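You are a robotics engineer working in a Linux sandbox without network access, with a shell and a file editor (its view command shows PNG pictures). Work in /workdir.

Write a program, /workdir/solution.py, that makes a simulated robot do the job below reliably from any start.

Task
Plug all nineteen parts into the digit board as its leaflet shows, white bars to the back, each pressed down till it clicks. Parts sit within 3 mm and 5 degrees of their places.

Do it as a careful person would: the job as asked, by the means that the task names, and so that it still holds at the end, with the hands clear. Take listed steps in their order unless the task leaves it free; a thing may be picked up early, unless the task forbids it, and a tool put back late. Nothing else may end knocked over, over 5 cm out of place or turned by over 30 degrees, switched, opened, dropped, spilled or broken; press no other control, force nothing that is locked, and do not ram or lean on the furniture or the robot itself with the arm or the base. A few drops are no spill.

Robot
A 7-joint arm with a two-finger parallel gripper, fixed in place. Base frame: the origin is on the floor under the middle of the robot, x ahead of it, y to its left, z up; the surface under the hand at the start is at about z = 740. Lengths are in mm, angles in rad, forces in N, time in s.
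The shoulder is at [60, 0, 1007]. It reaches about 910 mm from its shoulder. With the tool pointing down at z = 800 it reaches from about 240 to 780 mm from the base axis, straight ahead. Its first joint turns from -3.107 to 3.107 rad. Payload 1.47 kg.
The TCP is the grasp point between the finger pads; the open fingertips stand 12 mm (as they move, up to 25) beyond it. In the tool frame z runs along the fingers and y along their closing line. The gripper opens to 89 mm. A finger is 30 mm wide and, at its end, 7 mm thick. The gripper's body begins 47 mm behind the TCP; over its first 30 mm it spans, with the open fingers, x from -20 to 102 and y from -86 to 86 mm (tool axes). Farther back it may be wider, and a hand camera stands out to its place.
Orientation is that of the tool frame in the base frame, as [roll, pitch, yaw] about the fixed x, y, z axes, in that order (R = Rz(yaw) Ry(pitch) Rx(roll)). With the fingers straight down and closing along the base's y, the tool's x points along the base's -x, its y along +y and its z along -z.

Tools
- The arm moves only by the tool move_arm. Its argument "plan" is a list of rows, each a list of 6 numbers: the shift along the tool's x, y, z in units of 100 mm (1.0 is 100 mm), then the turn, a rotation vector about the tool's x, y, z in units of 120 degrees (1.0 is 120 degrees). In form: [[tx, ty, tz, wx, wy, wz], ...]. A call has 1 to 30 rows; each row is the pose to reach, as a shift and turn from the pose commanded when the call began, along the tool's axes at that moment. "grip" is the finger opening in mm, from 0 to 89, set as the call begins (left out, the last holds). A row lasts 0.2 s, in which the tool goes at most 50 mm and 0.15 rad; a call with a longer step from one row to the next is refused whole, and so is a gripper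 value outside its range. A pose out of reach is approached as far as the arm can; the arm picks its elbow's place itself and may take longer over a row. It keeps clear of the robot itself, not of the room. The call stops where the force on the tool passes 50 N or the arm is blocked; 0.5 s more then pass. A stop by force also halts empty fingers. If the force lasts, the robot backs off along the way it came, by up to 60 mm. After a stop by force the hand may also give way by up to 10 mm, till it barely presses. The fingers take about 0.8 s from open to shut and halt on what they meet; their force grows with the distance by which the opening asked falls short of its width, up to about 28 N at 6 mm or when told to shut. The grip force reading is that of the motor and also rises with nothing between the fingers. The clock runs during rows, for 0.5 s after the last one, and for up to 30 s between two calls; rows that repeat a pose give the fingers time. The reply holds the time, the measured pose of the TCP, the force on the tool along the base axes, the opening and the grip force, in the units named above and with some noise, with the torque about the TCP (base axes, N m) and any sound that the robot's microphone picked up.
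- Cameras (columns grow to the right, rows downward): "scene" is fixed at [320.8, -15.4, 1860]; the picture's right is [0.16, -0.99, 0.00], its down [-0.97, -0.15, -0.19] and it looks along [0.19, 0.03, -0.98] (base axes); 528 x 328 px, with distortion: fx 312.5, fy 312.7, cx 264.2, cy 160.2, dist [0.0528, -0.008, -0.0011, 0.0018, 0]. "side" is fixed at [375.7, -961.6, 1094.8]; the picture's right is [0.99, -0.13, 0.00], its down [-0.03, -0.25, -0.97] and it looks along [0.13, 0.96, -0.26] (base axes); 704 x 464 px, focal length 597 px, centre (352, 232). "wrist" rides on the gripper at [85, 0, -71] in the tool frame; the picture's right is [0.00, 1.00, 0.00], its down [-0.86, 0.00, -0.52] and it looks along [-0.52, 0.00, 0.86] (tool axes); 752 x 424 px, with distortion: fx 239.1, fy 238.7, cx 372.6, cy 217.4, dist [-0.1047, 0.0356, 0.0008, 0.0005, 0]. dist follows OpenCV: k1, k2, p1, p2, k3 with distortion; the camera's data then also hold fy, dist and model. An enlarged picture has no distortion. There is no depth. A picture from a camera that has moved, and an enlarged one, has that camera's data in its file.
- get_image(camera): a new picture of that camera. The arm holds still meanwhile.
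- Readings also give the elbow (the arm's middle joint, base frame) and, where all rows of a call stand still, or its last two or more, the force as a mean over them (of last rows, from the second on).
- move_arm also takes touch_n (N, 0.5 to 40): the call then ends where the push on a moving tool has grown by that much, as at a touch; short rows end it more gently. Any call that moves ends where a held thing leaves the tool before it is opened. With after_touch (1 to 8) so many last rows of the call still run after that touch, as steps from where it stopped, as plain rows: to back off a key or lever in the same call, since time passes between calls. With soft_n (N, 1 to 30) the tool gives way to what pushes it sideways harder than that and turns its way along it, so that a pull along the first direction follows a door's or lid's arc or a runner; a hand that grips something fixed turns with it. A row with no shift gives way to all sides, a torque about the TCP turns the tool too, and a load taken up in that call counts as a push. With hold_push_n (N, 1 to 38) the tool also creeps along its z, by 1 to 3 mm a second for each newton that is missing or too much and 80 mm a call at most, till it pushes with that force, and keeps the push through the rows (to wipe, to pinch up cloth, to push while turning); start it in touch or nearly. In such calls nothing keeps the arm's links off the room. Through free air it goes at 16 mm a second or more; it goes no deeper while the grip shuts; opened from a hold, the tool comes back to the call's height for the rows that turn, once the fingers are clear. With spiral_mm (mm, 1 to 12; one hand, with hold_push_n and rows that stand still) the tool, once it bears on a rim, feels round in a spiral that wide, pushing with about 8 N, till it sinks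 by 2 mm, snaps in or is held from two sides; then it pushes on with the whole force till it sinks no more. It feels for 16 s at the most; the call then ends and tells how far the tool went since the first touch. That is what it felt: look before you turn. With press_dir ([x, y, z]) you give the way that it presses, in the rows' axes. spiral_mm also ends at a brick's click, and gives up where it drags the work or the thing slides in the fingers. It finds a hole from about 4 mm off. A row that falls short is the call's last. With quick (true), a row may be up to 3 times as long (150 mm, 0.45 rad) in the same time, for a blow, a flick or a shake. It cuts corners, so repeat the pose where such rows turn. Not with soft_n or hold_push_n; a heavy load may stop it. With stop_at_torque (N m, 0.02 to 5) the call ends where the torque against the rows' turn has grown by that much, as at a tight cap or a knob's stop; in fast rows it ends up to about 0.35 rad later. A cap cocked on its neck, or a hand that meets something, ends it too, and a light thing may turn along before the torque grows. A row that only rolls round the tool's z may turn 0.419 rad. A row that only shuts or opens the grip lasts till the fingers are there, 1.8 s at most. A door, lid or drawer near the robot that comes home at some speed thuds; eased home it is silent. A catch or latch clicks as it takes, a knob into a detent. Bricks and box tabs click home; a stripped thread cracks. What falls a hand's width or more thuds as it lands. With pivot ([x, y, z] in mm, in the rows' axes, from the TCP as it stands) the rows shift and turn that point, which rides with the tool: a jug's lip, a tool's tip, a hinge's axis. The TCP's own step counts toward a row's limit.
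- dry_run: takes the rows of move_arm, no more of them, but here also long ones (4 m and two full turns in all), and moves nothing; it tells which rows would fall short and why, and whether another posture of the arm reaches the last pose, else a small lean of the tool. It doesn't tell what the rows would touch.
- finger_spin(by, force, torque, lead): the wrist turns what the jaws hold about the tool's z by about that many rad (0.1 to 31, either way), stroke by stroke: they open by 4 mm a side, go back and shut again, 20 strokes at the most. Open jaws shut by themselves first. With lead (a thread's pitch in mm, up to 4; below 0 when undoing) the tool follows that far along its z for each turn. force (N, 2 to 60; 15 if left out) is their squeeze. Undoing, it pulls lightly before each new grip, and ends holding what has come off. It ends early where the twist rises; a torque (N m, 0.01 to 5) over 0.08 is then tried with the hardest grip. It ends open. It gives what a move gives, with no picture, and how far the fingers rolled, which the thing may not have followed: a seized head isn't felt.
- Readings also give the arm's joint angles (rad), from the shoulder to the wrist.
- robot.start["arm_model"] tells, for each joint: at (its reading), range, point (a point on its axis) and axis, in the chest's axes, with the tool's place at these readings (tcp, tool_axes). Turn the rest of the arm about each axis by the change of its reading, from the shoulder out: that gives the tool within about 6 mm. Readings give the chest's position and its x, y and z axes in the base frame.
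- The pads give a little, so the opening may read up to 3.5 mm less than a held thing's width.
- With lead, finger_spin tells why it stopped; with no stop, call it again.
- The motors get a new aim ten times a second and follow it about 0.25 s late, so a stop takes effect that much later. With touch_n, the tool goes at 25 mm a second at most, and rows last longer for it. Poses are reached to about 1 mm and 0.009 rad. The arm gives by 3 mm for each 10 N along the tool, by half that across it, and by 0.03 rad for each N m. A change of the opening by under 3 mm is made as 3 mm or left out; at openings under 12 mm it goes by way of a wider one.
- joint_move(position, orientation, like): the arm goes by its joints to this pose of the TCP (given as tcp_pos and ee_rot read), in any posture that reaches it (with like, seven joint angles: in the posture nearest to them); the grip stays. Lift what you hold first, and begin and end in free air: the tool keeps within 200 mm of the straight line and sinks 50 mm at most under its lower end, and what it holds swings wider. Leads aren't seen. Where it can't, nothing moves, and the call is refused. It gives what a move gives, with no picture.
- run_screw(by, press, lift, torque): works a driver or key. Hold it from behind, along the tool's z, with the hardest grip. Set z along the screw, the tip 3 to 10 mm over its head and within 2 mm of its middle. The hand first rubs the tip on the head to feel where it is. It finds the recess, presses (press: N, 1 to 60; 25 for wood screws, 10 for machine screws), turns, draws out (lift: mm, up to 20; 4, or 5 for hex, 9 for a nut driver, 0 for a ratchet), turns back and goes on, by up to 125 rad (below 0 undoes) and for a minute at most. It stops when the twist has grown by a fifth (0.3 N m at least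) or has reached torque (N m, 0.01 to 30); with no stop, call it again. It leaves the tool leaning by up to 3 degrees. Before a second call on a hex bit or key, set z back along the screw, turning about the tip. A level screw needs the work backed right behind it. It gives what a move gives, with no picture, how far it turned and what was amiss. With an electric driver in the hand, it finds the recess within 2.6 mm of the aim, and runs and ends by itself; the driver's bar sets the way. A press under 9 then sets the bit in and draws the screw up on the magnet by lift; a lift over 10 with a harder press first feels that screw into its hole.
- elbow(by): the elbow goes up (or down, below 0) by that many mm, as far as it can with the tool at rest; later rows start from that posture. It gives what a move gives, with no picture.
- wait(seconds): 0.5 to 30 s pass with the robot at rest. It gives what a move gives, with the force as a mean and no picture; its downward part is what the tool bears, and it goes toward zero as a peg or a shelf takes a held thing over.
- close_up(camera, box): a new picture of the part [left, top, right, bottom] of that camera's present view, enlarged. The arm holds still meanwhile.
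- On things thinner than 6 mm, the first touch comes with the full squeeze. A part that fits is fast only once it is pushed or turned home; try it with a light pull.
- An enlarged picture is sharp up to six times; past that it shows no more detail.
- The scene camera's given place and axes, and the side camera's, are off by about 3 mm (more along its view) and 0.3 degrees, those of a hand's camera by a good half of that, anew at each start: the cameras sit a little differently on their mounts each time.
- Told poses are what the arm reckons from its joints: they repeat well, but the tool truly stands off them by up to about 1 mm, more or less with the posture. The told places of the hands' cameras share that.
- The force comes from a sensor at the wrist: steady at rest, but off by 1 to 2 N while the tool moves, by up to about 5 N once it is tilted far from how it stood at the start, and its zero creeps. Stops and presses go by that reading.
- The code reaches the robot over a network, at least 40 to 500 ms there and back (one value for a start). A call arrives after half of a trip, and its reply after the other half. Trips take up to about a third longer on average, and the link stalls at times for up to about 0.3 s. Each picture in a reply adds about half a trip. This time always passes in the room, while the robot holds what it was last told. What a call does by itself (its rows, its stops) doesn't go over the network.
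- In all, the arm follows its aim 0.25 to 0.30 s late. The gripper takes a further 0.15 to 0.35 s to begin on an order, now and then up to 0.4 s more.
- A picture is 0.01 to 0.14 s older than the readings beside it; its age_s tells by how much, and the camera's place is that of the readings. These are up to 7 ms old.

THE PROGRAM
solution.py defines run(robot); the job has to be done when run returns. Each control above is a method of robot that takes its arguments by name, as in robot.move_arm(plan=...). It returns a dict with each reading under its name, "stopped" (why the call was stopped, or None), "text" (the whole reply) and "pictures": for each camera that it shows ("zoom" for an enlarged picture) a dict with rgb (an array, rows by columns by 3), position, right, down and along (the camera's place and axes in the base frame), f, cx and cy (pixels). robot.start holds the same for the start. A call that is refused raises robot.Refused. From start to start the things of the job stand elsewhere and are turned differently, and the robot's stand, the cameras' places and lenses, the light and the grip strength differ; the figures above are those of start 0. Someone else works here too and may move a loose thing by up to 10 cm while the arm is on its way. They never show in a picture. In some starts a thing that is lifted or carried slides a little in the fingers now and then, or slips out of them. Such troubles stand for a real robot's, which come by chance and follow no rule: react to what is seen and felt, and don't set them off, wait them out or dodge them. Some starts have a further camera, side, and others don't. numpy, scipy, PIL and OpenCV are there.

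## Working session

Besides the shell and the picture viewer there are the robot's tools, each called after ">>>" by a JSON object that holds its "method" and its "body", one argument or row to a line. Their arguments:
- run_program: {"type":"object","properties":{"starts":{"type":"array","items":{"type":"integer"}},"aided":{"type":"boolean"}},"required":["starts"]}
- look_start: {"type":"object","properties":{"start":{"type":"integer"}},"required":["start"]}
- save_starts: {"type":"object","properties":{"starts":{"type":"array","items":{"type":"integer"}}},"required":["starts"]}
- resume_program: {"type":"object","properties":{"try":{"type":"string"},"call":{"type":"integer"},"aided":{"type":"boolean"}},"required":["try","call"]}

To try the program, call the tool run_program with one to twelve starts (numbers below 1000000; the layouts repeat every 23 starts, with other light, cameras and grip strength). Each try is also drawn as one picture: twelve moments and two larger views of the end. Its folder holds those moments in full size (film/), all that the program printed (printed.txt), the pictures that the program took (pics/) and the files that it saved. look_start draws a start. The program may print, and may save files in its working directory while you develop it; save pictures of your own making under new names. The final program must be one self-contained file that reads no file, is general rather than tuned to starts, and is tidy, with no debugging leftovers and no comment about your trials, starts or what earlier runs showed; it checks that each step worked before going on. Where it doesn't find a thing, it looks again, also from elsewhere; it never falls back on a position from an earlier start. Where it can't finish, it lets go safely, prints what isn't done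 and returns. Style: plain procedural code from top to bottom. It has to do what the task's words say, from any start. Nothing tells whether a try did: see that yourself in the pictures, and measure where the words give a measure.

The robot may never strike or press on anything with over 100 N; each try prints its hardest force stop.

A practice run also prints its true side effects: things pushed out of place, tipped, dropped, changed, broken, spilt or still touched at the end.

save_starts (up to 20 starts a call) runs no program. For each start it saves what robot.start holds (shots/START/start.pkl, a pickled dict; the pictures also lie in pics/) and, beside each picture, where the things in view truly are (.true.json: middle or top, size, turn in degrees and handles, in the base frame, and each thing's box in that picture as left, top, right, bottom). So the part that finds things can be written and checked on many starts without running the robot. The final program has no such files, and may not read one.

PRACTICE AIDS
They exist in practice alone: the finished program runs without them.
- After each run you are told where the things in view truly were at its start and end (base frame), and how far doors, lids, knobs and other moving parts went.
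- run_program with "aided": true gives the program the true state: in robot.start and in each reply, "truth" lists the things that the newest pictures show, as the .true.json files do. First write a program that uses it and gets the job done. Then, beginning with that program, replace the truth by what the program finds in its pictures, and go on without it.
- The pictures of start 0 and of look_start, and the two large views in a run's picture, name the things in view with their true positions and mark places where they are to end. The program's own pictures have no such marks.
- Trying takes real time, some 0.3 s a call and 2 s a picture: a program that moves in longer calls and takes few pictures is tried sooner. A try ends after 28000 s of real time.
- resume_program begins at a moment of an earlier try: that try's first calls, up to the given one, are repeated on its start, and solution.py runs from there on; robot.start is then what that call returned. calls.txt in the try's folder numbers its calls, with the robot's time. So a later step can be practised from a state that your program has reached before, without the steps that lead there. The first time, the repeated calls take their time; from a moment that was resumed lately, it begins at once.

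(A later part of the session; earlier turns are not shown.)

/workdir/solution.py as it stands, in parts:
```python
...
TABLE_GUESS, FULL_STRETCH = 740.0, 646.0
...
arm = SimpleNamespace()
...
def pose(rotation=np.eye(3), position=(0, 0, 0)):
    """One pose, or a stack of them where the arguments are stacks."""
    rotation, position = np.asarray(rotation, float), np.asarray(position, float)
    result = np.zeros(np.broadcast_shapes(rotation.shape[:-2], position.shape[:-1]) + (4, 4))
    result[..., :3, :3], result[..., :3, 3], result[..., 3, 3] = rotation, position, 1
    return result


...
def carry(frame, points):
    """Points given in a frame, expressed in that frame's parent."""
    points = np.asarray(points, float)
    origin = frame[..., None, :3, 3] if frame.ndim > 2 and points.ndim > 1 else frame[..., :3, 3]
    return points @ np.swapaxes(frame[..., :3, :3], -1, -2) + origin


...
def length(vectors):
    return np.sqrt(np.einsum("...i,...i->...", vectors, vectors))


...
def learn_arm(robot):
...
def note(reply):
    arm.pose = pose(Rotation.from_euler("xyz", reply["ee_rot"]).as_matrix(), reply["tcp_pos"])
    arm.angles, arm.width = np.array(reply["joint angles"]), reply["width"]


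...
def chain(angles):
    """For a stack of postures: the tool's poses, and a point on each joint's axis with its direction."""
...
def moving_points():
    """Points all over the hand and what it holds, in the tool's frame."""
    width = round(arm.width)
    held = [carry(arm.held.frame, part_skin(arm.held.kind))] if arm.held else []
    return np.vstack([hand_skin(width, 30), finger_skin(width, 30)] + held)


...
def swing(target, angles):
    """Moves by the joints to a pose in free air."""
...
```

```bash
cd /workdir && cat > dev/sing.py <<'EOF'


def sig(a):
    a=np.atleast_2d(a); f,p,x=chain(a)
    return np.linalg.svd(np.concatenate([np.cross(x,f[:,None,:3,3]-p)/300,x],2),compute_uv=False)[:,-1]
def run(robot):
    vars(bench).update(table=TABLE_GUESS, leaflets=[], racks=[], plugged=[], parts=[], clutter=[], stale=True)
    learn_arm(robot); rng=np.random.default_rng(int(abs(robot.start['tcp_pos'][0]*10)))
    def safe(a,b):
        t=chain(np.linspace(a,b,12))[0]; p=carry(t,moving_points())
        return p[...,2].min()>812 and p[...,0].max()<720 and t[:,2,3].min()>min(t[0,2,3],t[-1,2,3])-40
    def go(tag,a):
        t=chain(a[None])[0][0]; a0=arm.angles.copy(); path=sig(np.linspace(a0,a,30))
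        try: r=robot.joint_move(position=t[:3,3].tolist(),orientation=Rotation.from_matrix(t[:3,:3]).as_euler('xyz').tolist(),like=a.tolist())
        except robot.Refused as e:
            print(f'{tag} s0 {path[0]:.3f} min {path.min():.3f} s1 {path[-1]:.3f} REFUSED'); return False
        note(r)
        print(f"{tag} s0 {path[0]:.3f} min {path.min():.3f} s1 {path[-1]:.3f} off {length(arm.pose[:3,3]-t[:3,3]):.1f} joff {abs(arm.angles-a).max():.2f} f {length(np.array(r['ft_force'])):.1f} stop {bool(r['stopped'])} sig {sig(arm.angles)[0]:.3f} like {' '.join(f'{v:.2f}' for v in a)}")
        if r['stopped'] or length(arm.pose[:3,3]-t[:3,3])>1.5: note(robot.wait(seconds=1))
        return True
    swing(chain(np.array([[0,-.1,0,2.2,0,1.1,0]]))[0][0],np.array([0,-.1,0,2.2,0,1.1,0]))
    for n in range(45):
        for _ in range(500):
            home=rng.uniform([-.5,-.15,0,2.2,-.5,.8,-.7],[.5,.1,0,2.45,.5,1.2,.7])
            via=rng.uniform([-.3,-.2,0,2.35,-.9,-.4,-.6],[.3,.15,0,2.65,.9,.15,.6])
            goal=rng.uniform([-.3,.1,0,2.3,-.4,-.7,-.3],[.3,.45,0,2.6,.4,-.1,.3])
            if safe(arm.angles,home) and safe(home,via) and safe(via,goal) and safe(home,goal): break
        else: continue
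        if not go('home',home): continue
        if n%3<2: go('via',via)
        go('goal',goal)
EOF
cat src/*.py dev/sing.py > solution.py && python3 -m py_compile solution.py && rm -rf __pycache__
```

```text
(no output)
```

>>> {"method": "run_program", "body": {
  "starts": [7,8,9,10],
  "aided": true
}}

```text
start 7: the program ran to its end; ended at 265 s after 123 calls; force stops 0; side effects: none; picture: runs/038_start7/film.png
truly, at the start (base frame, mm): decoder block middle [624.0, 265.0, 760.0], turned -11.0 degrees; display block middle [569.0, -490.0, 760.0], turned -42.0 degrees; beige resistor block middle [321.0, 25.0, 747.0], turned -87.0 degrees; beige resistor block middle [346.0, -355.0, 747.0], turned 108.0 degrees; beige resistor block middle [730.0, -100.0, 747.0], turned -134.0 degrees; beige resistor block middle [645.0, -502.0, 747.0], turned -9.0 degrees; beige resistor block middle [818.0, -379.0, 747.0], turned -9.0 degrees; beige resistor block middle [701.0, -459.0, 747.0], turned 36.0 degrees; beige resistor block middle [748.0, -305.0, 747.0], turned -26.0 degrees; green button block middle [730.0, 79.0, 749.0], turned 157.0 degrees; blue resistor block middle [629.0, 91.0, 757.0], turned 83.0 degrees; green button block middle [516.0, 276.0, 749.0], turned 163.0 degrees; blue resistor block middle [315.0, 195.0, 747.0], turned 151.0 degrees; green button block middle [684.0, 257.0, 749.0], turned -113.0 degrees; blue resistor block middle [358.0, 267.0, 747.0], turned -26.0 degrees; green button block middle [356.0, -53.0, 749.0], turned -92.0 degrees
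truly, at the end (base frame, mm): decoder block middle [624.0, 265.0, 760.0], turned -11.0 degrees; display block middle [569.0, -490.0, 760.0], turned -42.0 degrees; beige resistor block middle [321.0, 25.0, 747.0], turned -87.0 degrees; beige resistor block middle [346.0, -355.0, 747.0], turned 108.0 degrees; beige resistor block middle [730.0, -100.0, 747.0], turned -134.0 degrees; beige resistor block middle [645.0, -502.0, 747.0], turned -9.0 degrees; beige resistor block middle [818.0, -379.0, 747.0], turned -9.0 degrees; beige resistor block middle [701.0, -459.0, 747.0], turned 36.0 degrees; beige resistor block middle [748.0, -305.0, 747.0], turned -26.0 degrees; green button block middle [730.0, 79.0, 749.0], turned 157.0 degrees; blue resistor block middle [629.0, 91.0, 757.0], turned 83.0 degrees; green button block middle [516.0, 276.0, 749.0], turned 163.0 degrees; blue resistor block middle [315.0, 195.0, 747.0], turned 151.0 degrees; green button block middle [684.0, 257.0, 749.0], turned -113.0 degrees; blue resistor block middle [358.0, 267.0, 747.0], turned -26.0 degrees; green button block middle [356.0, -53.0, 749.0], turned -92.0 degrees
.474 off 0.3 joff 0.02 f 0.7 stop False sig 0.473 like -0.05 -0.10 0.00 2.36 0.12 1.12 0.23
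via s0 0.473 min 0.087 s1 0.087 off 0.5 joff 0.02 f 1.2 stop False sig 0.088 like -0.06 -0.02 0.00 2.43 -0.20 0.06 0.38
goal s0 0.088 min 0.021 s1 0.078 off 0.5 joff 0.09 f 1.2 stop False sig 0.076 like -0.02 0.11 0.00 2.49 0.02 -0.30 0.12
home s0 0.076 min 0.033 s1 0.464 off 0.5 joff 0.08 f 0.5 stop False sig 0.454 like 0.24 -0.10 0.00 2.41 0.14 0.86 -0.30
goal s0 0.454 min 0.047 s1 0.146 off 0.4 joff 0.02 f 1.3 stop False sig 0.143 like -0.28 0.18 0.00 2.49 -0.24 -0.47 -0.13
home s0 0.143 min 0.059 s1 0.463 off 0.6 joff 0.04 f 0.5 stop False sig 0.462 like -0.37 -0.02 0.00 2.30 0.26 1.10 0.53
via s0 0.462 min 0.047 s1 0.051 off 0.7 joff 0.05 f 0.8 stop False sig 0.053 like 0.16 -0.18 0.00 2.64 0.78 -0.22 0.29
goal s0 0.053 min 0.025 s1 0.089 off 2.2 joff 0.08 f 1.7 stop False sig 0.093 like -0.21 0.23 0.00 2.30 -0.32 -0.20 -0.24
home s0 0.093 min 0.090 s1 0.453 off 0.8 joff 0.09 f 0.4 stop False sig 0.449 like -0.40 0.03 0.00 2.28 0.48 1.03 -0.48
via s0 0.449 min 0.010 s1 0.059 off 1.2 joff 0.24 f 3.3 stop False sig 0.057 like 0.14 -0.03 0.00 2.46 -0.02 -0.30 -0.18
goal s0 0.057 min 0.057 s1 0.144 off 0.2 joff 0.01 f 1.4 stop False sig 0.144 like 0.14 0.17 0.00 2.52 -0.30 -0.47 0.29
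home s0 0.144 min 0.051 s1 0.473 off 0.3 joff 0.13 f 0.5 stop False sig 0.464 like 0.14 -0.02 0.00 2.45 -0.05 0.90 -0.21
goal s0 0.464 min 0.049 s1 0.118 off 0.5 joff 0.04 f 1.1 stop False sig 0.121 like 0.03 0.15 0.00 2.54 0.02 -0.39 -0.05
home s0 0.121 min 0.042 s1 0.465 off 0.5 joff 0.03 f 0.8 stop False sig 0.463 like -0.17 -0.10 0.00 2.40 -0.02 0.85 -0.05
via s0 0.463 min 0.021 s1 0.075 off 0.6 joff 0.03 f 0.9 stop False sig 0.074 like -0.18 -0.03 0.00 2.56 0.04 -0.33 0.41
goal s0 0.074 min 0.044 s1 0.080 off 0.8 joff 0.11 f 0.8 stop False sig 0.079 like 0.22 0.19 0.00 2.34 -0.12 -0.10 -0.30
home s0 0.079 min 0.079 s1 0.439 off 0.3 joff 0.06 f 0.7 stop False sig 0.432 like 0.21 0.05 0.00 2.33 0.39 0.85 -0.27
via s0 0.432 min 0.113 s1 0.113 off 1.1 joff 0.10 f 0.8 stop False sig 0.110 like -0.13 -0.07 0.00 2.40 -0.16 0.10 -0.19
goal s0 0.110 min 0.028 s1 0.207 off 0.6 joff 0.01 f 1.4 stop False sig 0.207 like 0.13 0.34 0.00 2.37 0.15 -0.57 -0.30
home s0 0.207 min 0.088 s1 0.474 off 0.6 joff 0.02 f 0.5 stop False sig 0.474 like -0.30 -0.13 0.00 2.37 0.02 1.11 0.61
goal s0 0.474 min 0.042 s1 0.120 off 0.9 joff 0.04 f 1.2 stop False sig 0.120 like -0.26 0.15 0.00 2.45 0.06 -0.40 0.12

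start 8: the program ran to its end; ended at 283 s after 124 calls; force stops 0; side effects: none; picture: runs/038_start8/film.png
truly, at the start (base frame, mm): decoder block middle [335.0, 317.0, 760.0], turned 50.0 degrees; display block middle [375.0, -258.0, 760.0], turned -132.0 degrees; beige resistor block middle [644.0, 373.0, 747.0], turned 91.0 degrees; beige resistor block middle [652.0, -364.0, 747.0], turned 88.0 degrees; beige resistor block middle [583.0, -172.0, 751.0], turned -180.0 degrees; beige resistor block middle [824.0, -243.0, 747.0], turned 92.0 degrees; beige resistor block middle [752.0, -131.0, 747.0], turned 43.0 degrees; beige resistor block middle [521.0, -171.0, 751.0], turned -180.0 degrees; beige resistor block middle [725.0, -27.0, 747.0], turned -98.0 degrees; green button block middle [457.0, 155.0, 754.0], turned 0.0 degrees; blue resistor block middle [454.0, 100.0, 747.0], turned 36.0 degrees; green button block middle [578.0, 366.0, 749.0], turned 168.0 degrees; blue resistor block middle [447.0, -6.0, 747.0], turned 166.0 degrees; green button block middle [324.0, 192.0, 749.0], turned 27.0 degrees; blue resistor block middle [747.0, 57.0, 747.0], turned -33.0 degrees; green button block middle [826.0, -307.0, 749.0], turned 126.0 degrees
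truly, at the end (base frame, mm): decoder block middle [335.0, 317.0, 760.0], turned 50.0 degrees; display block middle [375.0, -258.0, 760.0], turned -132.0 degrees; beige resistor block middle [644.0, 373.0, 747.0], turned 91.0 degrees; beige resistor block middle [652.0, -364.0, 747.0], turned 88.0 degrees; beige resistor block middle [583.0, -172.0, 751.0], turned -180.0 degrees; beige resistor block middle [824.0, -243.0, 747.0], turned 92.0 degrees; beige resistor block middle [752.0, -131.0, 747.0], turned 43.0 degrees; beige resistor block middle [521.0, -171.0, 751.0], turned -180.0 degrees; beige resistor block middle [725.0, -27.0, 747.0], turned -98.0 degrees; green button block middle [457.0, 155.0, 754.0], turned 0.0 degrees; blue resistor block middle [454.0, 100.0, 747.0], turned 36.0 degrees; green button block middle [578.0, 366.0, 749.0], turned 168.0 degrees; blue resistor block middle [447.0, -6.0, 747.0], turned 166.0 degrees; green button block middle [324.0, 192.0, 749.0], turned 27.0 degrees; blue resistor block middle [747.0, 57.0, 747.0], turned -33.0 degrees; green button block middle [826.0, -307.0, 749.0], turned 126.0 degrees
00 s1 0.449 off 0.5 joff 0.04 f 1.0 stop False sig 0.449 like -0.23 0.07 0.00 2.21 0.08 1.11 0.69
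via s0 0.449 min 0.078 s1 0.078 off 0.3 joff 0.04 f 0.7 stop False sig 0.076 like -0.19 0.12 0.00 2.53 -0.18 0.00 -0.27
goal s0 0.076 min 0.058 s1 0.119 off 1.7 joff 0.07 f 1.0 stop False sig 0.121 like 0.17 0.18 0.00 2.32 0.26 -0.40 -0.00
home s0 0.120 min 0.062 s1 0.452 off 0.4 joff 0.04 f 1.1 stop False sig 0.451 like -0.12 0.01 0.00 2.21 0.33 1.15 0.40
goal s0 0.451 min 0.077 s1 0.198 off 0.7 joff 0.02 f 0.3 stop False sig 0.196 like 0.22 0.25 0.00 2.48 0.01 -0.59 -0.27
home s0 0.196 min 0.056 s1 0.469 off 0.3 joff 0.02 f 0.4 stop False sig 0.470 like -0.49 -0.13 0.00 2.40 0.05 0.95 -0.43
via s0 0.470 min 0.040 s1 0.053 off 0.9 joff 0.10 f 1.3 stop False sig 0.052 like -0.27 -0.09 0.00 2.63 -0.05 -0.24 0.57
goal s0 0.052 min 0.045 s1 0.119 off 0.5 joff 0.02 f 0.9 stop False sig 0.119 like -0.08 0.28 0.00 2.44 -0.37 -0.30 0.11
home s0 0.119 min 0.092 s1 0.442 off 0.8 joff 0.07 f 0.4 stop False sig 0.440 like 0.20 -0.04 0.00 2.22 0.00 0.93 -0.60
via s0 0.440 min 0.060 s1 0.060 off 0.1 joff 0.11 f 0.7 stop False sig 0.062 like 0.30 0.05 0.00 2.58 0.20 -0.00 0.09
goal s0 0.062 min 0.051 s1 0.110 off 0.6 joff 0.04 f 1.1 stop False sig 0.112 like 0.03 0.24 0.00 2.45 0.21 -0.27 0.19
home s0 0.112 min 0.079 s1 0.462 off 0.5 joff 0.03 f 0.9 stop False sig 0.460 like 0.04 -0.13 0.00 2.39 0.18 0.90 -0.44
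goal s0 0.460 min 0.069 s1 0.175 off 0.6 joff 0.02 f 0.9 stop False sig 0.176 like -0.08 0.27 0.00 2.48 -0.09 -0.49 0.26
home s0 0.176 min 0.084 s1 0.431 off 0.7 joff 0.25 f 1.1 stop False sig 0.404 like 0.45 -0.01 0.00 2.21 0.28 0.86 0.02
via s0 0.404 min 0.118 s1 0.118 off 0.6 joff 0.01 f 1.1 stop False sig 0.118 like 0.27 -0.14 0.00 2.45 -0.69 0.11 0.13
goal s0 0.118 min 0.043 s1 0.086 off 1.2 joff 0.04 f 0.5 stop False sig 0.086 like 0.19 0.20 0.00 2.53 -0.20 -0.17 0.12
home s0 0.086 min 0.082 s1 0.457 off 0.5 joff 0.06 f 0.3 stop False sig 0.456 like -0.13 -0.05 0.00 2.27 -0.11 1.10 0.01
via s0 0.456 min 0.116 s1 0.116 off 0.6 joff 0.09 f 1.0 stop False sig 0.118 like 0.11 -0.14 0.00 2.42 -0.13 0.08 0.52
goal s0 0.118 min 0.007 s1 0.166 off 0.5 joff 0.03 f 0.8 stop False sig 0.165 like 0.26 0.17 0.00 2.60 -0.14 -0.52 -0.14
home s0 0.165 min 0.038 s1 0.456 off 0.9 joff 0.03 f 1.1 stop False sig 0.453 like 0.09 -0.14 0.00 2.40 -0.32 0.87 -0.07
goal s0 0.453 min 0.040 s1 0.049 off 0.4 joff 0.07 f 0.6 stop False sig 0.050 like -0.01 0.12 0.00 2.37 -0.36 -0.20 -0.13

start 9: the program ran to its end; ended at 300 s after 121 calls; force stops 0; side effects: none; picture: runs/038_start9/film.png
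truly, at the start (base frame, mm): decoder block middle [680.0, 367.0, 766.0], turned -90.0 degrees; display block middle [656.0, -227.0, 764.0], turned -137.0 degrees; beige resistor block middle [486.0, 469.0, 747.0], turned 16.0 degrees; beige resistor block middle [398.0, -190.0, 747.0], turned -47.0 degrees; beige resistor block middle [297.0, 87.0, 747.0], turned 46.0 degrees; beige resistor block middle [683.0, -278.0, 747.0], turned 171.0 degrees; beige resistor block middle [732.0, 18.0, 747.0], turned -130.0 degrees; beige resistor block middle [491.0, -301.0, 747.0], turned -99.0 degrees; beige resistor block middle [823.0, -182.0, 747.0], turned -120.0 degrees; green button block middle [633.0, 292.0, 753.0], turned 0.0 degrees; blue resistor block middle [598.0, 459.0, 747.0], turned 135.0 degrees; green button block middle [384.0, 219.0, 749.0], turned -139.0 degrees; blue resistor block middle [309.0, 270.0, 747.0], turned 119.0 degrees; green button block middle [796.0, 394.0, 749.0], turned 116.0 degrees; blue resistor block middle [374.0, 399.0, 747.0], turned 78.0 degrees; green button block middle [440.0, 51.0, 749.0], turned 61.0 degrees
truly, at the end (base frame, mm): decoder block middle [680.0, 367.0, 766.0], turned -90.0 degrees; display block middle [656.0, -227.0, 764.0], turned -137.0 degrees; beige resistor block middle [486.0, 469.0, 747.0], turned 16.0 degrees; beige resistor block middle [398.0, -190.0, 747.0], turned -47.0 degrees; beige resistor block middle [297.0, 87.0, 747.0], turned 46.0 degrees; beige resistor block middle [683.0, -278.0, 747.0], turned 171.0 degrees; beige resistor block middle [732.0, 18.0, 747.0], turned -130.0 degrees; beige resistor block middle [491.0, -301.0, 747.0], turned -99.0 degrees; beige resistor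 block middle [823.0, -182.0, 747.0], turned -120.0 degrees; green button block middle [633.0, 292.0, 753.0], turned 0.0 degrees; blue resistor block middle [598.0, 459.0, 747.0], turned 135.0 degrees; green button block middle [384.0, 219.0, 749.0], turned -139.0 degrees; blue resistor block middle [309.0, 270.0, 747.0], turned 119.0 degrees; green button block middle [796.0, 394.0, 749.0], turned 116.0 degrees; blue resistor block middle [374.0, 399.0, 747.0], turned 78.0 degrees; green button block middle [440.0, 51.0, 749.0], turned 61.0 degrees
048 s1 0.452 off 0.5 joff 0.25 f 1.5 stop False sig 0.440 like -0.22 -0.06 0.00 2.25 -0.45 1.08 0.24
via s0 0.440 min 0.120 s1 0.120 off 0.9 joff 0.24 f 1.1 stop False sig 0.127 like -0.20 -0.04 0.00 2.59 -0.89 0.15 -0.54
goal s0 0.127 min 0.030 s1 0.228 off 0.4 joff 0.02 f 1.1 stop False sig 0.229 like -0.10 0.31 0.00 2.46 0.37 -0.70 0.21
home s0 0.229 min 0.083 s1 0.458 off 0.5 joff 0.01 f 0.4 stop False sig 0.459 like -0.02 0.01 0.00 2.34 0.08 0.92 0.64
goal s0 0.459 min 0.049 s1 0.049 off 0.8 joff 0.12 f 1.2 stop False sig 0.048 like 0.07 0.11 0.00 2.51 0.06 -0.14 -0.19
home s0 0.048 min 0.048 s1 0.444 off 0.7 joff 0.11 f 0.5 stop False sig 0.439 like 0.29 -0.09 0.00 2.25 -0.06 0.87 0.64
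via s0 0.439 min 0.004 s1 0.004 off 0.8 joff 0.06 f 1.1 stop False sig 0.004 like 0.16 0.01 0.00 2.63 0.51 -0.13 -0.32
goal s0 0.004 min 0.004 s1 0.066 off 1.2 joff 0.20 f 1.5 stop False sig 0.065 like 0.05 0.15 0.00 2.39 0.05 -0.19 -0.20
home s0 0.065 min 0.060 s1 0.465 off 0.6 joff 0.11 f 1.2 stop False sig 0.459 like -0.11 0.04 0.00 2.37 -0.14 0.95 -0.25
via s0 0.459 min 0.007 s1 0.036 off 0.6 joff 0.04 f 1.1 stop False sig 0.033 like 0.15 0.02 0.00 2.47 -0.47 -0.24 -0.12
goal s0 0.033 min 0.033 s1 0.086 off 0.4 joff 0.05 f 1.1 stop False sig 0.085 like 0.27 0.17 0.00 2.37 -0.06 -0.27 0.13
home s0 0.085 min 0.065 s1 0.448 off 0.6 joff 0.12 f 0.9 stop False sig 0.440 like -0.19 0.05 0.00 2.28 -0.03 0.87 0.63
goal s0 0.440 min 0.094 s1 0.199 off 0.2 joff 0.03 f 1.8 stop False sig 0.197 like 0.04 0.32 0.00 2.32 0.34 -0.59 0.13
home s0 0.197 min 0.074 s1 0.445 off 0.9 joff 0.12 f 0.9 stop False sig 0.452 like -0.29 -0.09 0.00 2.34 0.45 0.89 0.54
via s0 0.452 min 0.084 s1 0.084 off 0.7 joff 0.04 f 1.0 stop False sig 0.084 like -0.17 -0.14 0.00 2.61 0.89 0.04 -0.17
goal s0 0.084 min 0.023 s1 0.150 off 0.5 joff 0.02 f 0.6 stop False sig 0.152 like -0.13 0.34 0.00 2.39 0.25 -0.34 -0.06
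home s0 0.152 min 0.111 s1 0.461 off 0.9 joff 0.05 f 1.0 stop False sig 0.461 like -0.26 -0.13 0.00 2.27 -0.41 1.16 0.55
via s0 0.461 min 0.043 s1 0.077 off 0.7 joff 0.02 f 1.0 stop False sig 0.076 like 0.29 0.14 0.00 2.58 -0.43 -0.28 -0.16
goal s0 0.076 min 0.076 s1 0.172 off 0.7 joff 0.02 f 1.2 stop False sig 0.172 like 0.15 0.34 0.00 2.38 0.26 -0.44 0.07
home s0 0.172 min 0.105 s1 0.481 off 0.6 joff 0.17 f 0.8 stop False sig 0.476 like 0.36 -0.07 0.00 2.38 0.21 1.19 -0.40
goal s0 0.476 min 0.046 s1 0.130 off 1.0 joff 0.05 f 1.6 stop False sig 0.128 like 0.12 0.15 0.00 2.58 0.28 -0.43 0.20

start 10: the program ran to its end; ended at 223 s after 96 calls; force stops 0; side effects: none; picture: runs/038_start10/film.png
truly, at the start (base frame, mm): decoder block middle [666.0, 253.0, 760.0], turned 87.0 degrees; display block middle [683.0, -378.0, 766.0], turned -90.0 degrees; beige resistor block middle [435.0, 73.0, 747.0], turned -81.0 degrees; beige resistor block middle [422.0, -19.0, 747.0], turned -88.0 degrees; beige resistor block middle [532.0, -488.0, 747.0], turned -71.0 degrees; beige resistor block middle [529.0, -430.0, 747.0], turned 145.0 degrees; beige resistor block middle [797.0, -347.0, 747.0], turned 167.0 degrees; beige resistor block middle [802.0, -450.0, 747.0], turned -114.0 degrees; beige resistor block middle [444.0, -387.0, 747.0], turned 86.0 degrees; green button block middle [495.0, 92.0, 754.0], turned -3.0 degrees; blue resistor block middle [577.0, 264.0, 747.0], turned -26.0 degrees; green button block middle [596.0, 93.0, 754.0], turned 0.0 degrees; blue resistor block middle [373.0, -84.0, 747.0], turned 113.0 degrees; green button block middle [393.0, 162.0, 749.0], turned -58.0 degrees; blue resistor block middle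 [469.0, 270.0, 747.0], turned -20.0 degrees; green button block middle [606.0, -465.0, 749.0], turned -61.0 degrees
truly, at the end (base frame, mm): decoder block middle [666.0, 253.0, 760.0], turned 87.0 degrees; display block middle [683.0, -378.0, 766.0], turned -90.0 degrees; beige resistor block middle [435.0, 73.0, 747.0], turned -81.0 degrees; beige resistor block middle [422.0, -19.0, 747.0], turned -88.0 degrees; beige resistor block middle [532.0, -488.0, 747.0], turned -71.0 degrees; beige resistor block middle [529.0, -430.0, 747.0], turned 145.0 degrees; beige resistor block middle [797.0, -347.0, 747.0], turned 167.0 degrees; beige resistor block middle [802.0, -450.0, 747.0], turned -114.0 degrees; beige resistor block middle [444.0, -387.0, 747.0], turned 86.0 degrees; green button block middle [495.0, 92.0, 754.0], turned -3.0 degrees; blue resistor block middle [577.0, 264.0, 747.0], turned -26.0 degrees; green button block middle [596.0, 93.0, 754.0], turned 0.0 degrees; blue resistor block middle [373.0, -84.0, 747.0], turned 113.0 degrees; green button block middle [393.0, 162.0, 749.0], turned -58.0 degrees; blue resistor block middle [469.0, 270.0, 747.0], turned -20.0 degrees; green button block middle [606.0, -465.0, 749.0], turned -61.0 degrees
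.060 off 0.8 joff 0.15 f 0.9 stop False sig 0.061 like -0.17 -0.14 0.00 2.45 -0.07 -0.11 -0.21
goal s0 0.061 min 0.030 s1 0.168 off 0.6 joff 0.07 f 1.0 stop False sig 0.168 like -0.28 0.19 0.00 2.45 0.07 -0.53 -0.01
home s0 0.168 min 0.063 s1 0.438 off 1.1 joff 0.07 f 0.5 stop False sig 0.436 like 0.37 0.06 0.00 2.21 0.06 0.90 0.58
via s0 0.436 min 0.010 s1 0.021 off 0.7 joff 0.10 f 1.1 stop False sig 0.021 like 0.13 -0.03 0.00 2.47 0.29 -0.20 -0.38
goal s0 0.021 min 0.021 s1 0.221 off 0.8 joff 0.01 f 1.4 stop False sig 0.221 like -0.21 0.33 0.00 2.39 -0.04 -0.62 -0.26
home s0 0.221 min 0.094 s1 0.449 off 0.5 joff 0.00 f 0.4 stop False sig 0.449 like -0.20 -0.01 0.00 2.25 -0.16 1.00 -0.41
goal s0 0.449 min 0.048 s1 0.191 off 0.2 joff 0.02 f 1.0 stop False sig 0.189 like 0.05 0.16 0.00 2.60 0.04 -0.61 -0.14
home s0 0.189 min 0.046 s1 0.445 off 0.4 joff 0.11 f 0.1 stop False sig 0.439 like 0.22 -0.02 0.00 2.23 0.17 0.97 -0.04
via s0 0.439 min 0.020 s1 0.053 off 0.3 joff 0.04 f 0.9 stop False sig 0.052 like 0.05 -0.06 0.00 2.43 0.45 -0.29 -0.47
goal s0 0.052 min 0.052 s1 0.135 off 0.9 joff 0.02 f 0.8 stop False sig 0.135 like 0.28 0.28 0.00 2.31 -0.24 -0.36 0.11
home s0 0.135 min 0.092 s1 0.472 off 0.6 joff 0.14 f 0.8 stop False sig 0.467 like -0.21 -0.06 0.00 2.32 0.19 1.20 0.35
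via s0 0.467 min 0.069 s1 0.069 off 0.8 joff 0.05 f 0.4 stop False sig 0.070 like -0.03 -0.09 0.00 2.51 -0.83 0.00 -0.46
goal s0 0.070 min 0.001 s1 0.115 off 1.7 joff 0.06 f 0.9 stop False sig 0.114 like 0.29 0.13 0.00 2.46 0.29 -0.41 -0.15
home s0 0.114 min 0.034 s1 0.456 off 0.6 joff 0.05 f 0.5 stop False sig 0.456 like 0.22 -0.13 0.00 2.26 -0.01 1.10 -0.57
goal s0 0.456 min 0.025 s1 0.204 off 0.7 joff 0.11 f 1.7 stop False sig 0.202 like -0.26 0.14 0.00 2.33 0.26 -0.68 -0.17
home s0 0.202 min 0.031 s1 0.461 off 0.5 joff 0.11 f 0.8 stop False sig 0.452 like 0.13 -0.06 0.00 2.36 0.19 0.93 0.01
via s0 0.452 min 0.124 s1 0.124 off 0.9 joff 0.02 f 0.7 stop False sig 0.126 like -0.12 -0.01 0.00 2.36 -0.71 0.14 0.39
goal s0 0.126 min 0.043 s1 0.164 off 0.3 joff 0.01 f 0.6 stop False sig 0.165 like 0.03 0.27 0.00 2.53 -0.25 -0.46 -0.18
home s0 0.165 min 0.074 s1 0.460 off 0.6 joff 0.06 f 0.4 stop False sig 0.458 like -0.02 -0.10 0.00 2.36 0.00 0.87 0.24
via s0 0.458 min 0.020 s1 0.067 off 0.4 joff 0.06 f 0.5 stop False sig 0.066 like 0.20 0.08 0.00 2.48 0.59 -0.32 0.10
goal s0 0.066 min 0.066 s1 0.252 off 0.8 joff 0.01 f 0.8 stop False sig 0.251 like 0.12 0.44 0.00 2.46 -0.08 -0.65 -0.12
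```

```bash
cd /workdir && cp dev/solution_034.py solution.py
```

```text
(no output)
```

```bash
cd /workdir && cmp solution.py dev/solution_034.py && echo same && wc solution.py && python3 -c "import ast;ast.parse(open('solution.py').read());print('parses')" && grep -nE "open\(|np\.load|pickle|truth|imwrite|\.save\(" solution.py | head -20; ls
```

```text
same
 1767 11488 89958 solution.py
parses
dev
pics
runs
shots
solution.py
src
start0
```

```bash
cd /workdir && grep -nE "#|\"\"\"" solution.py | grep -iE "\b(trial|try|tries|run 0|earlier|start [0-9]|debug|todo|seed|practice|aided)\b" ; echo ---; grep -n "print(" solution.py; echo ---; grep -nE "^(import|from) " solution.py; echo ---; sed -n 1,60p solution.py
```

```text
65:    """A step didn't work; the caller makes the hand safe and tries again."""
1141:    """Looks over the whole bench and lists what is there; with earlier views of the bare board, it calibrates anew."""
---
976:                print(f"Trying another viewpoint: {setback}.")
1669:            print(f"While clearing the hand: {setback}.")
1731:            print(f"Trying again with the {kind} part: {setback}.")
1757:        print("Not done: the digit board wasn't found, so nothing is plugged in.")
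1767:        print(f"Not done: the {kind} part at {seat[:2, 3].round()}.")
---
8:from functools import lru_cache
9:from itertools import product
10:from types import SimpleNamespace
12:import cv2
13:import numpy as np
14:from scipy import ndimage
15:from scipy.linalg import block_diag
16:from scipy.optimize import least_squares
17:from scipy.spatial import cKDTree
18:from scipy.spatial.transform import Rotation
---
"""Plug the nineteen parts into the digit board in the leaflet's order.

Lengths are in mm. A pose is a 4 x 4 matrix, and a box is a pose with a low and a high corner.
A part's frame has its origin in the middle of the body's underside, z away from the pins and y along
the pair of pins; plugged in, it has the axes of the board, whose x points to the back and whose y
points to the left.
"""
from functools import lru_cache
from itertools import product
from types import SimpleNamespace

import cv2
import numpy as np
from scipy import ndimage
from scipy.linalg import block_diag
from scipy.optimize import least_squares
from scipy.spatial import cKDTree
from scipy.spatial.transform import Rotation

# The kit: body size, pins, and the box of what sits on top (middle x, length, width, height).
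PAIR = [(0, -9.5), (0, 9.5)]
KINDS = {
    "display": ((62, 44, 19), [(22, -14), (22, 14), (-22, 0)], (-4, 46, 32, 8)),
    "decoder": ((58, 42, 20), [(20, -12), (20, 12), (-8, -12), (-20, 12)], (-2, 22, 11, 7)),
    "beige": ((14, 32, 20), PAIR, (0, 5, 16, 4)),
    "green": ((18, 32, 20), PAIR, (0, 11, 11, 6)),
    "blue": ((14, 32, 20), PAIR, (0, 5, 16, 4)),
    "black": ((12, 30, 22), PAIR, (0, 2, 19, 0.3)),
    "red": ((12, 30, 22), PAIR, (0, 2, 19, 0.3)),
    "rack": ((262, 118, 20), [], (0, 0, 0, 0)),
}
PIN_LENGTH, PIN_RADIUS, BEVEL = 14.0, 2.0, 1.2
SIDES, LINKS = ((1, 0, 0), (0, 1, 0)), ("red", "black")

# The leaflet's steps: which part goes where on the board. Columns are filled from the back.
PLACES = (
    [("display", 0, -118), ("decoder", 0, 22)]
    + [("beige", x, -46) for x in range(84, -85, -28)]
    + [("green", x, 84) for x in range(63, -64, -42)]
    + [("blue", x, 138) for x in range(63, -64, -42)]
    + [("red", 72, 22), ("black", -72, 22)]
)
SOCKETS = np.array([(x + a, y + b, 0) for kind, x, y in PLACES for a, b in KINDS[kind][1]], float)
BOARD_LENGTH, BOARD_WIDTH, BOARD_HEIGHT = 224.0, 330.0, 24.0
TABLE_GUESS, FULL_STRETCH = 740.0, 646.0

# Heights over the table for the hand's lowest point: where swings begin and end, and on the way.
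SWING_HEIGHT, PASSING_HEIGHT = 72.0, 58.0

# How far the held part's pins are, towards the camera's side of the hand, from where its outline puts them.
PIN_LEAD = 0.6

# Grades of a part's fit to the pictures.
SURE, LIKELY, POSSIBLE = 2.05, 1.6, 1.0

UP, DOWN = np.array([0.0, 0.0, 1.0]), np.diag([1.0, -1.0, -1.0])

# What the program knows of the arm and the bench.
arm = SimpleNamespace()
bench = SimpleNamespace()
```

```bash
cd /workdir && ls runs | tail -30; python3 -m pyflakes solution.py 2>&1 | head
```

```text
033_start76
033_start78
033_start79
033_start81
033_start82
033_start84
033_start86
033_start87
033_start89
033_start90
033_start92
034_start100
034_start102
034_start105
034_start109
034_start110
034_start112
034_start113
034_start114
034_start93
034_start96
034_start97
034_start99
035_start99
036_start99
037_start99
038_start10
038_start7
038_start8
038_start9
python3.13: No module named pyflakes
```

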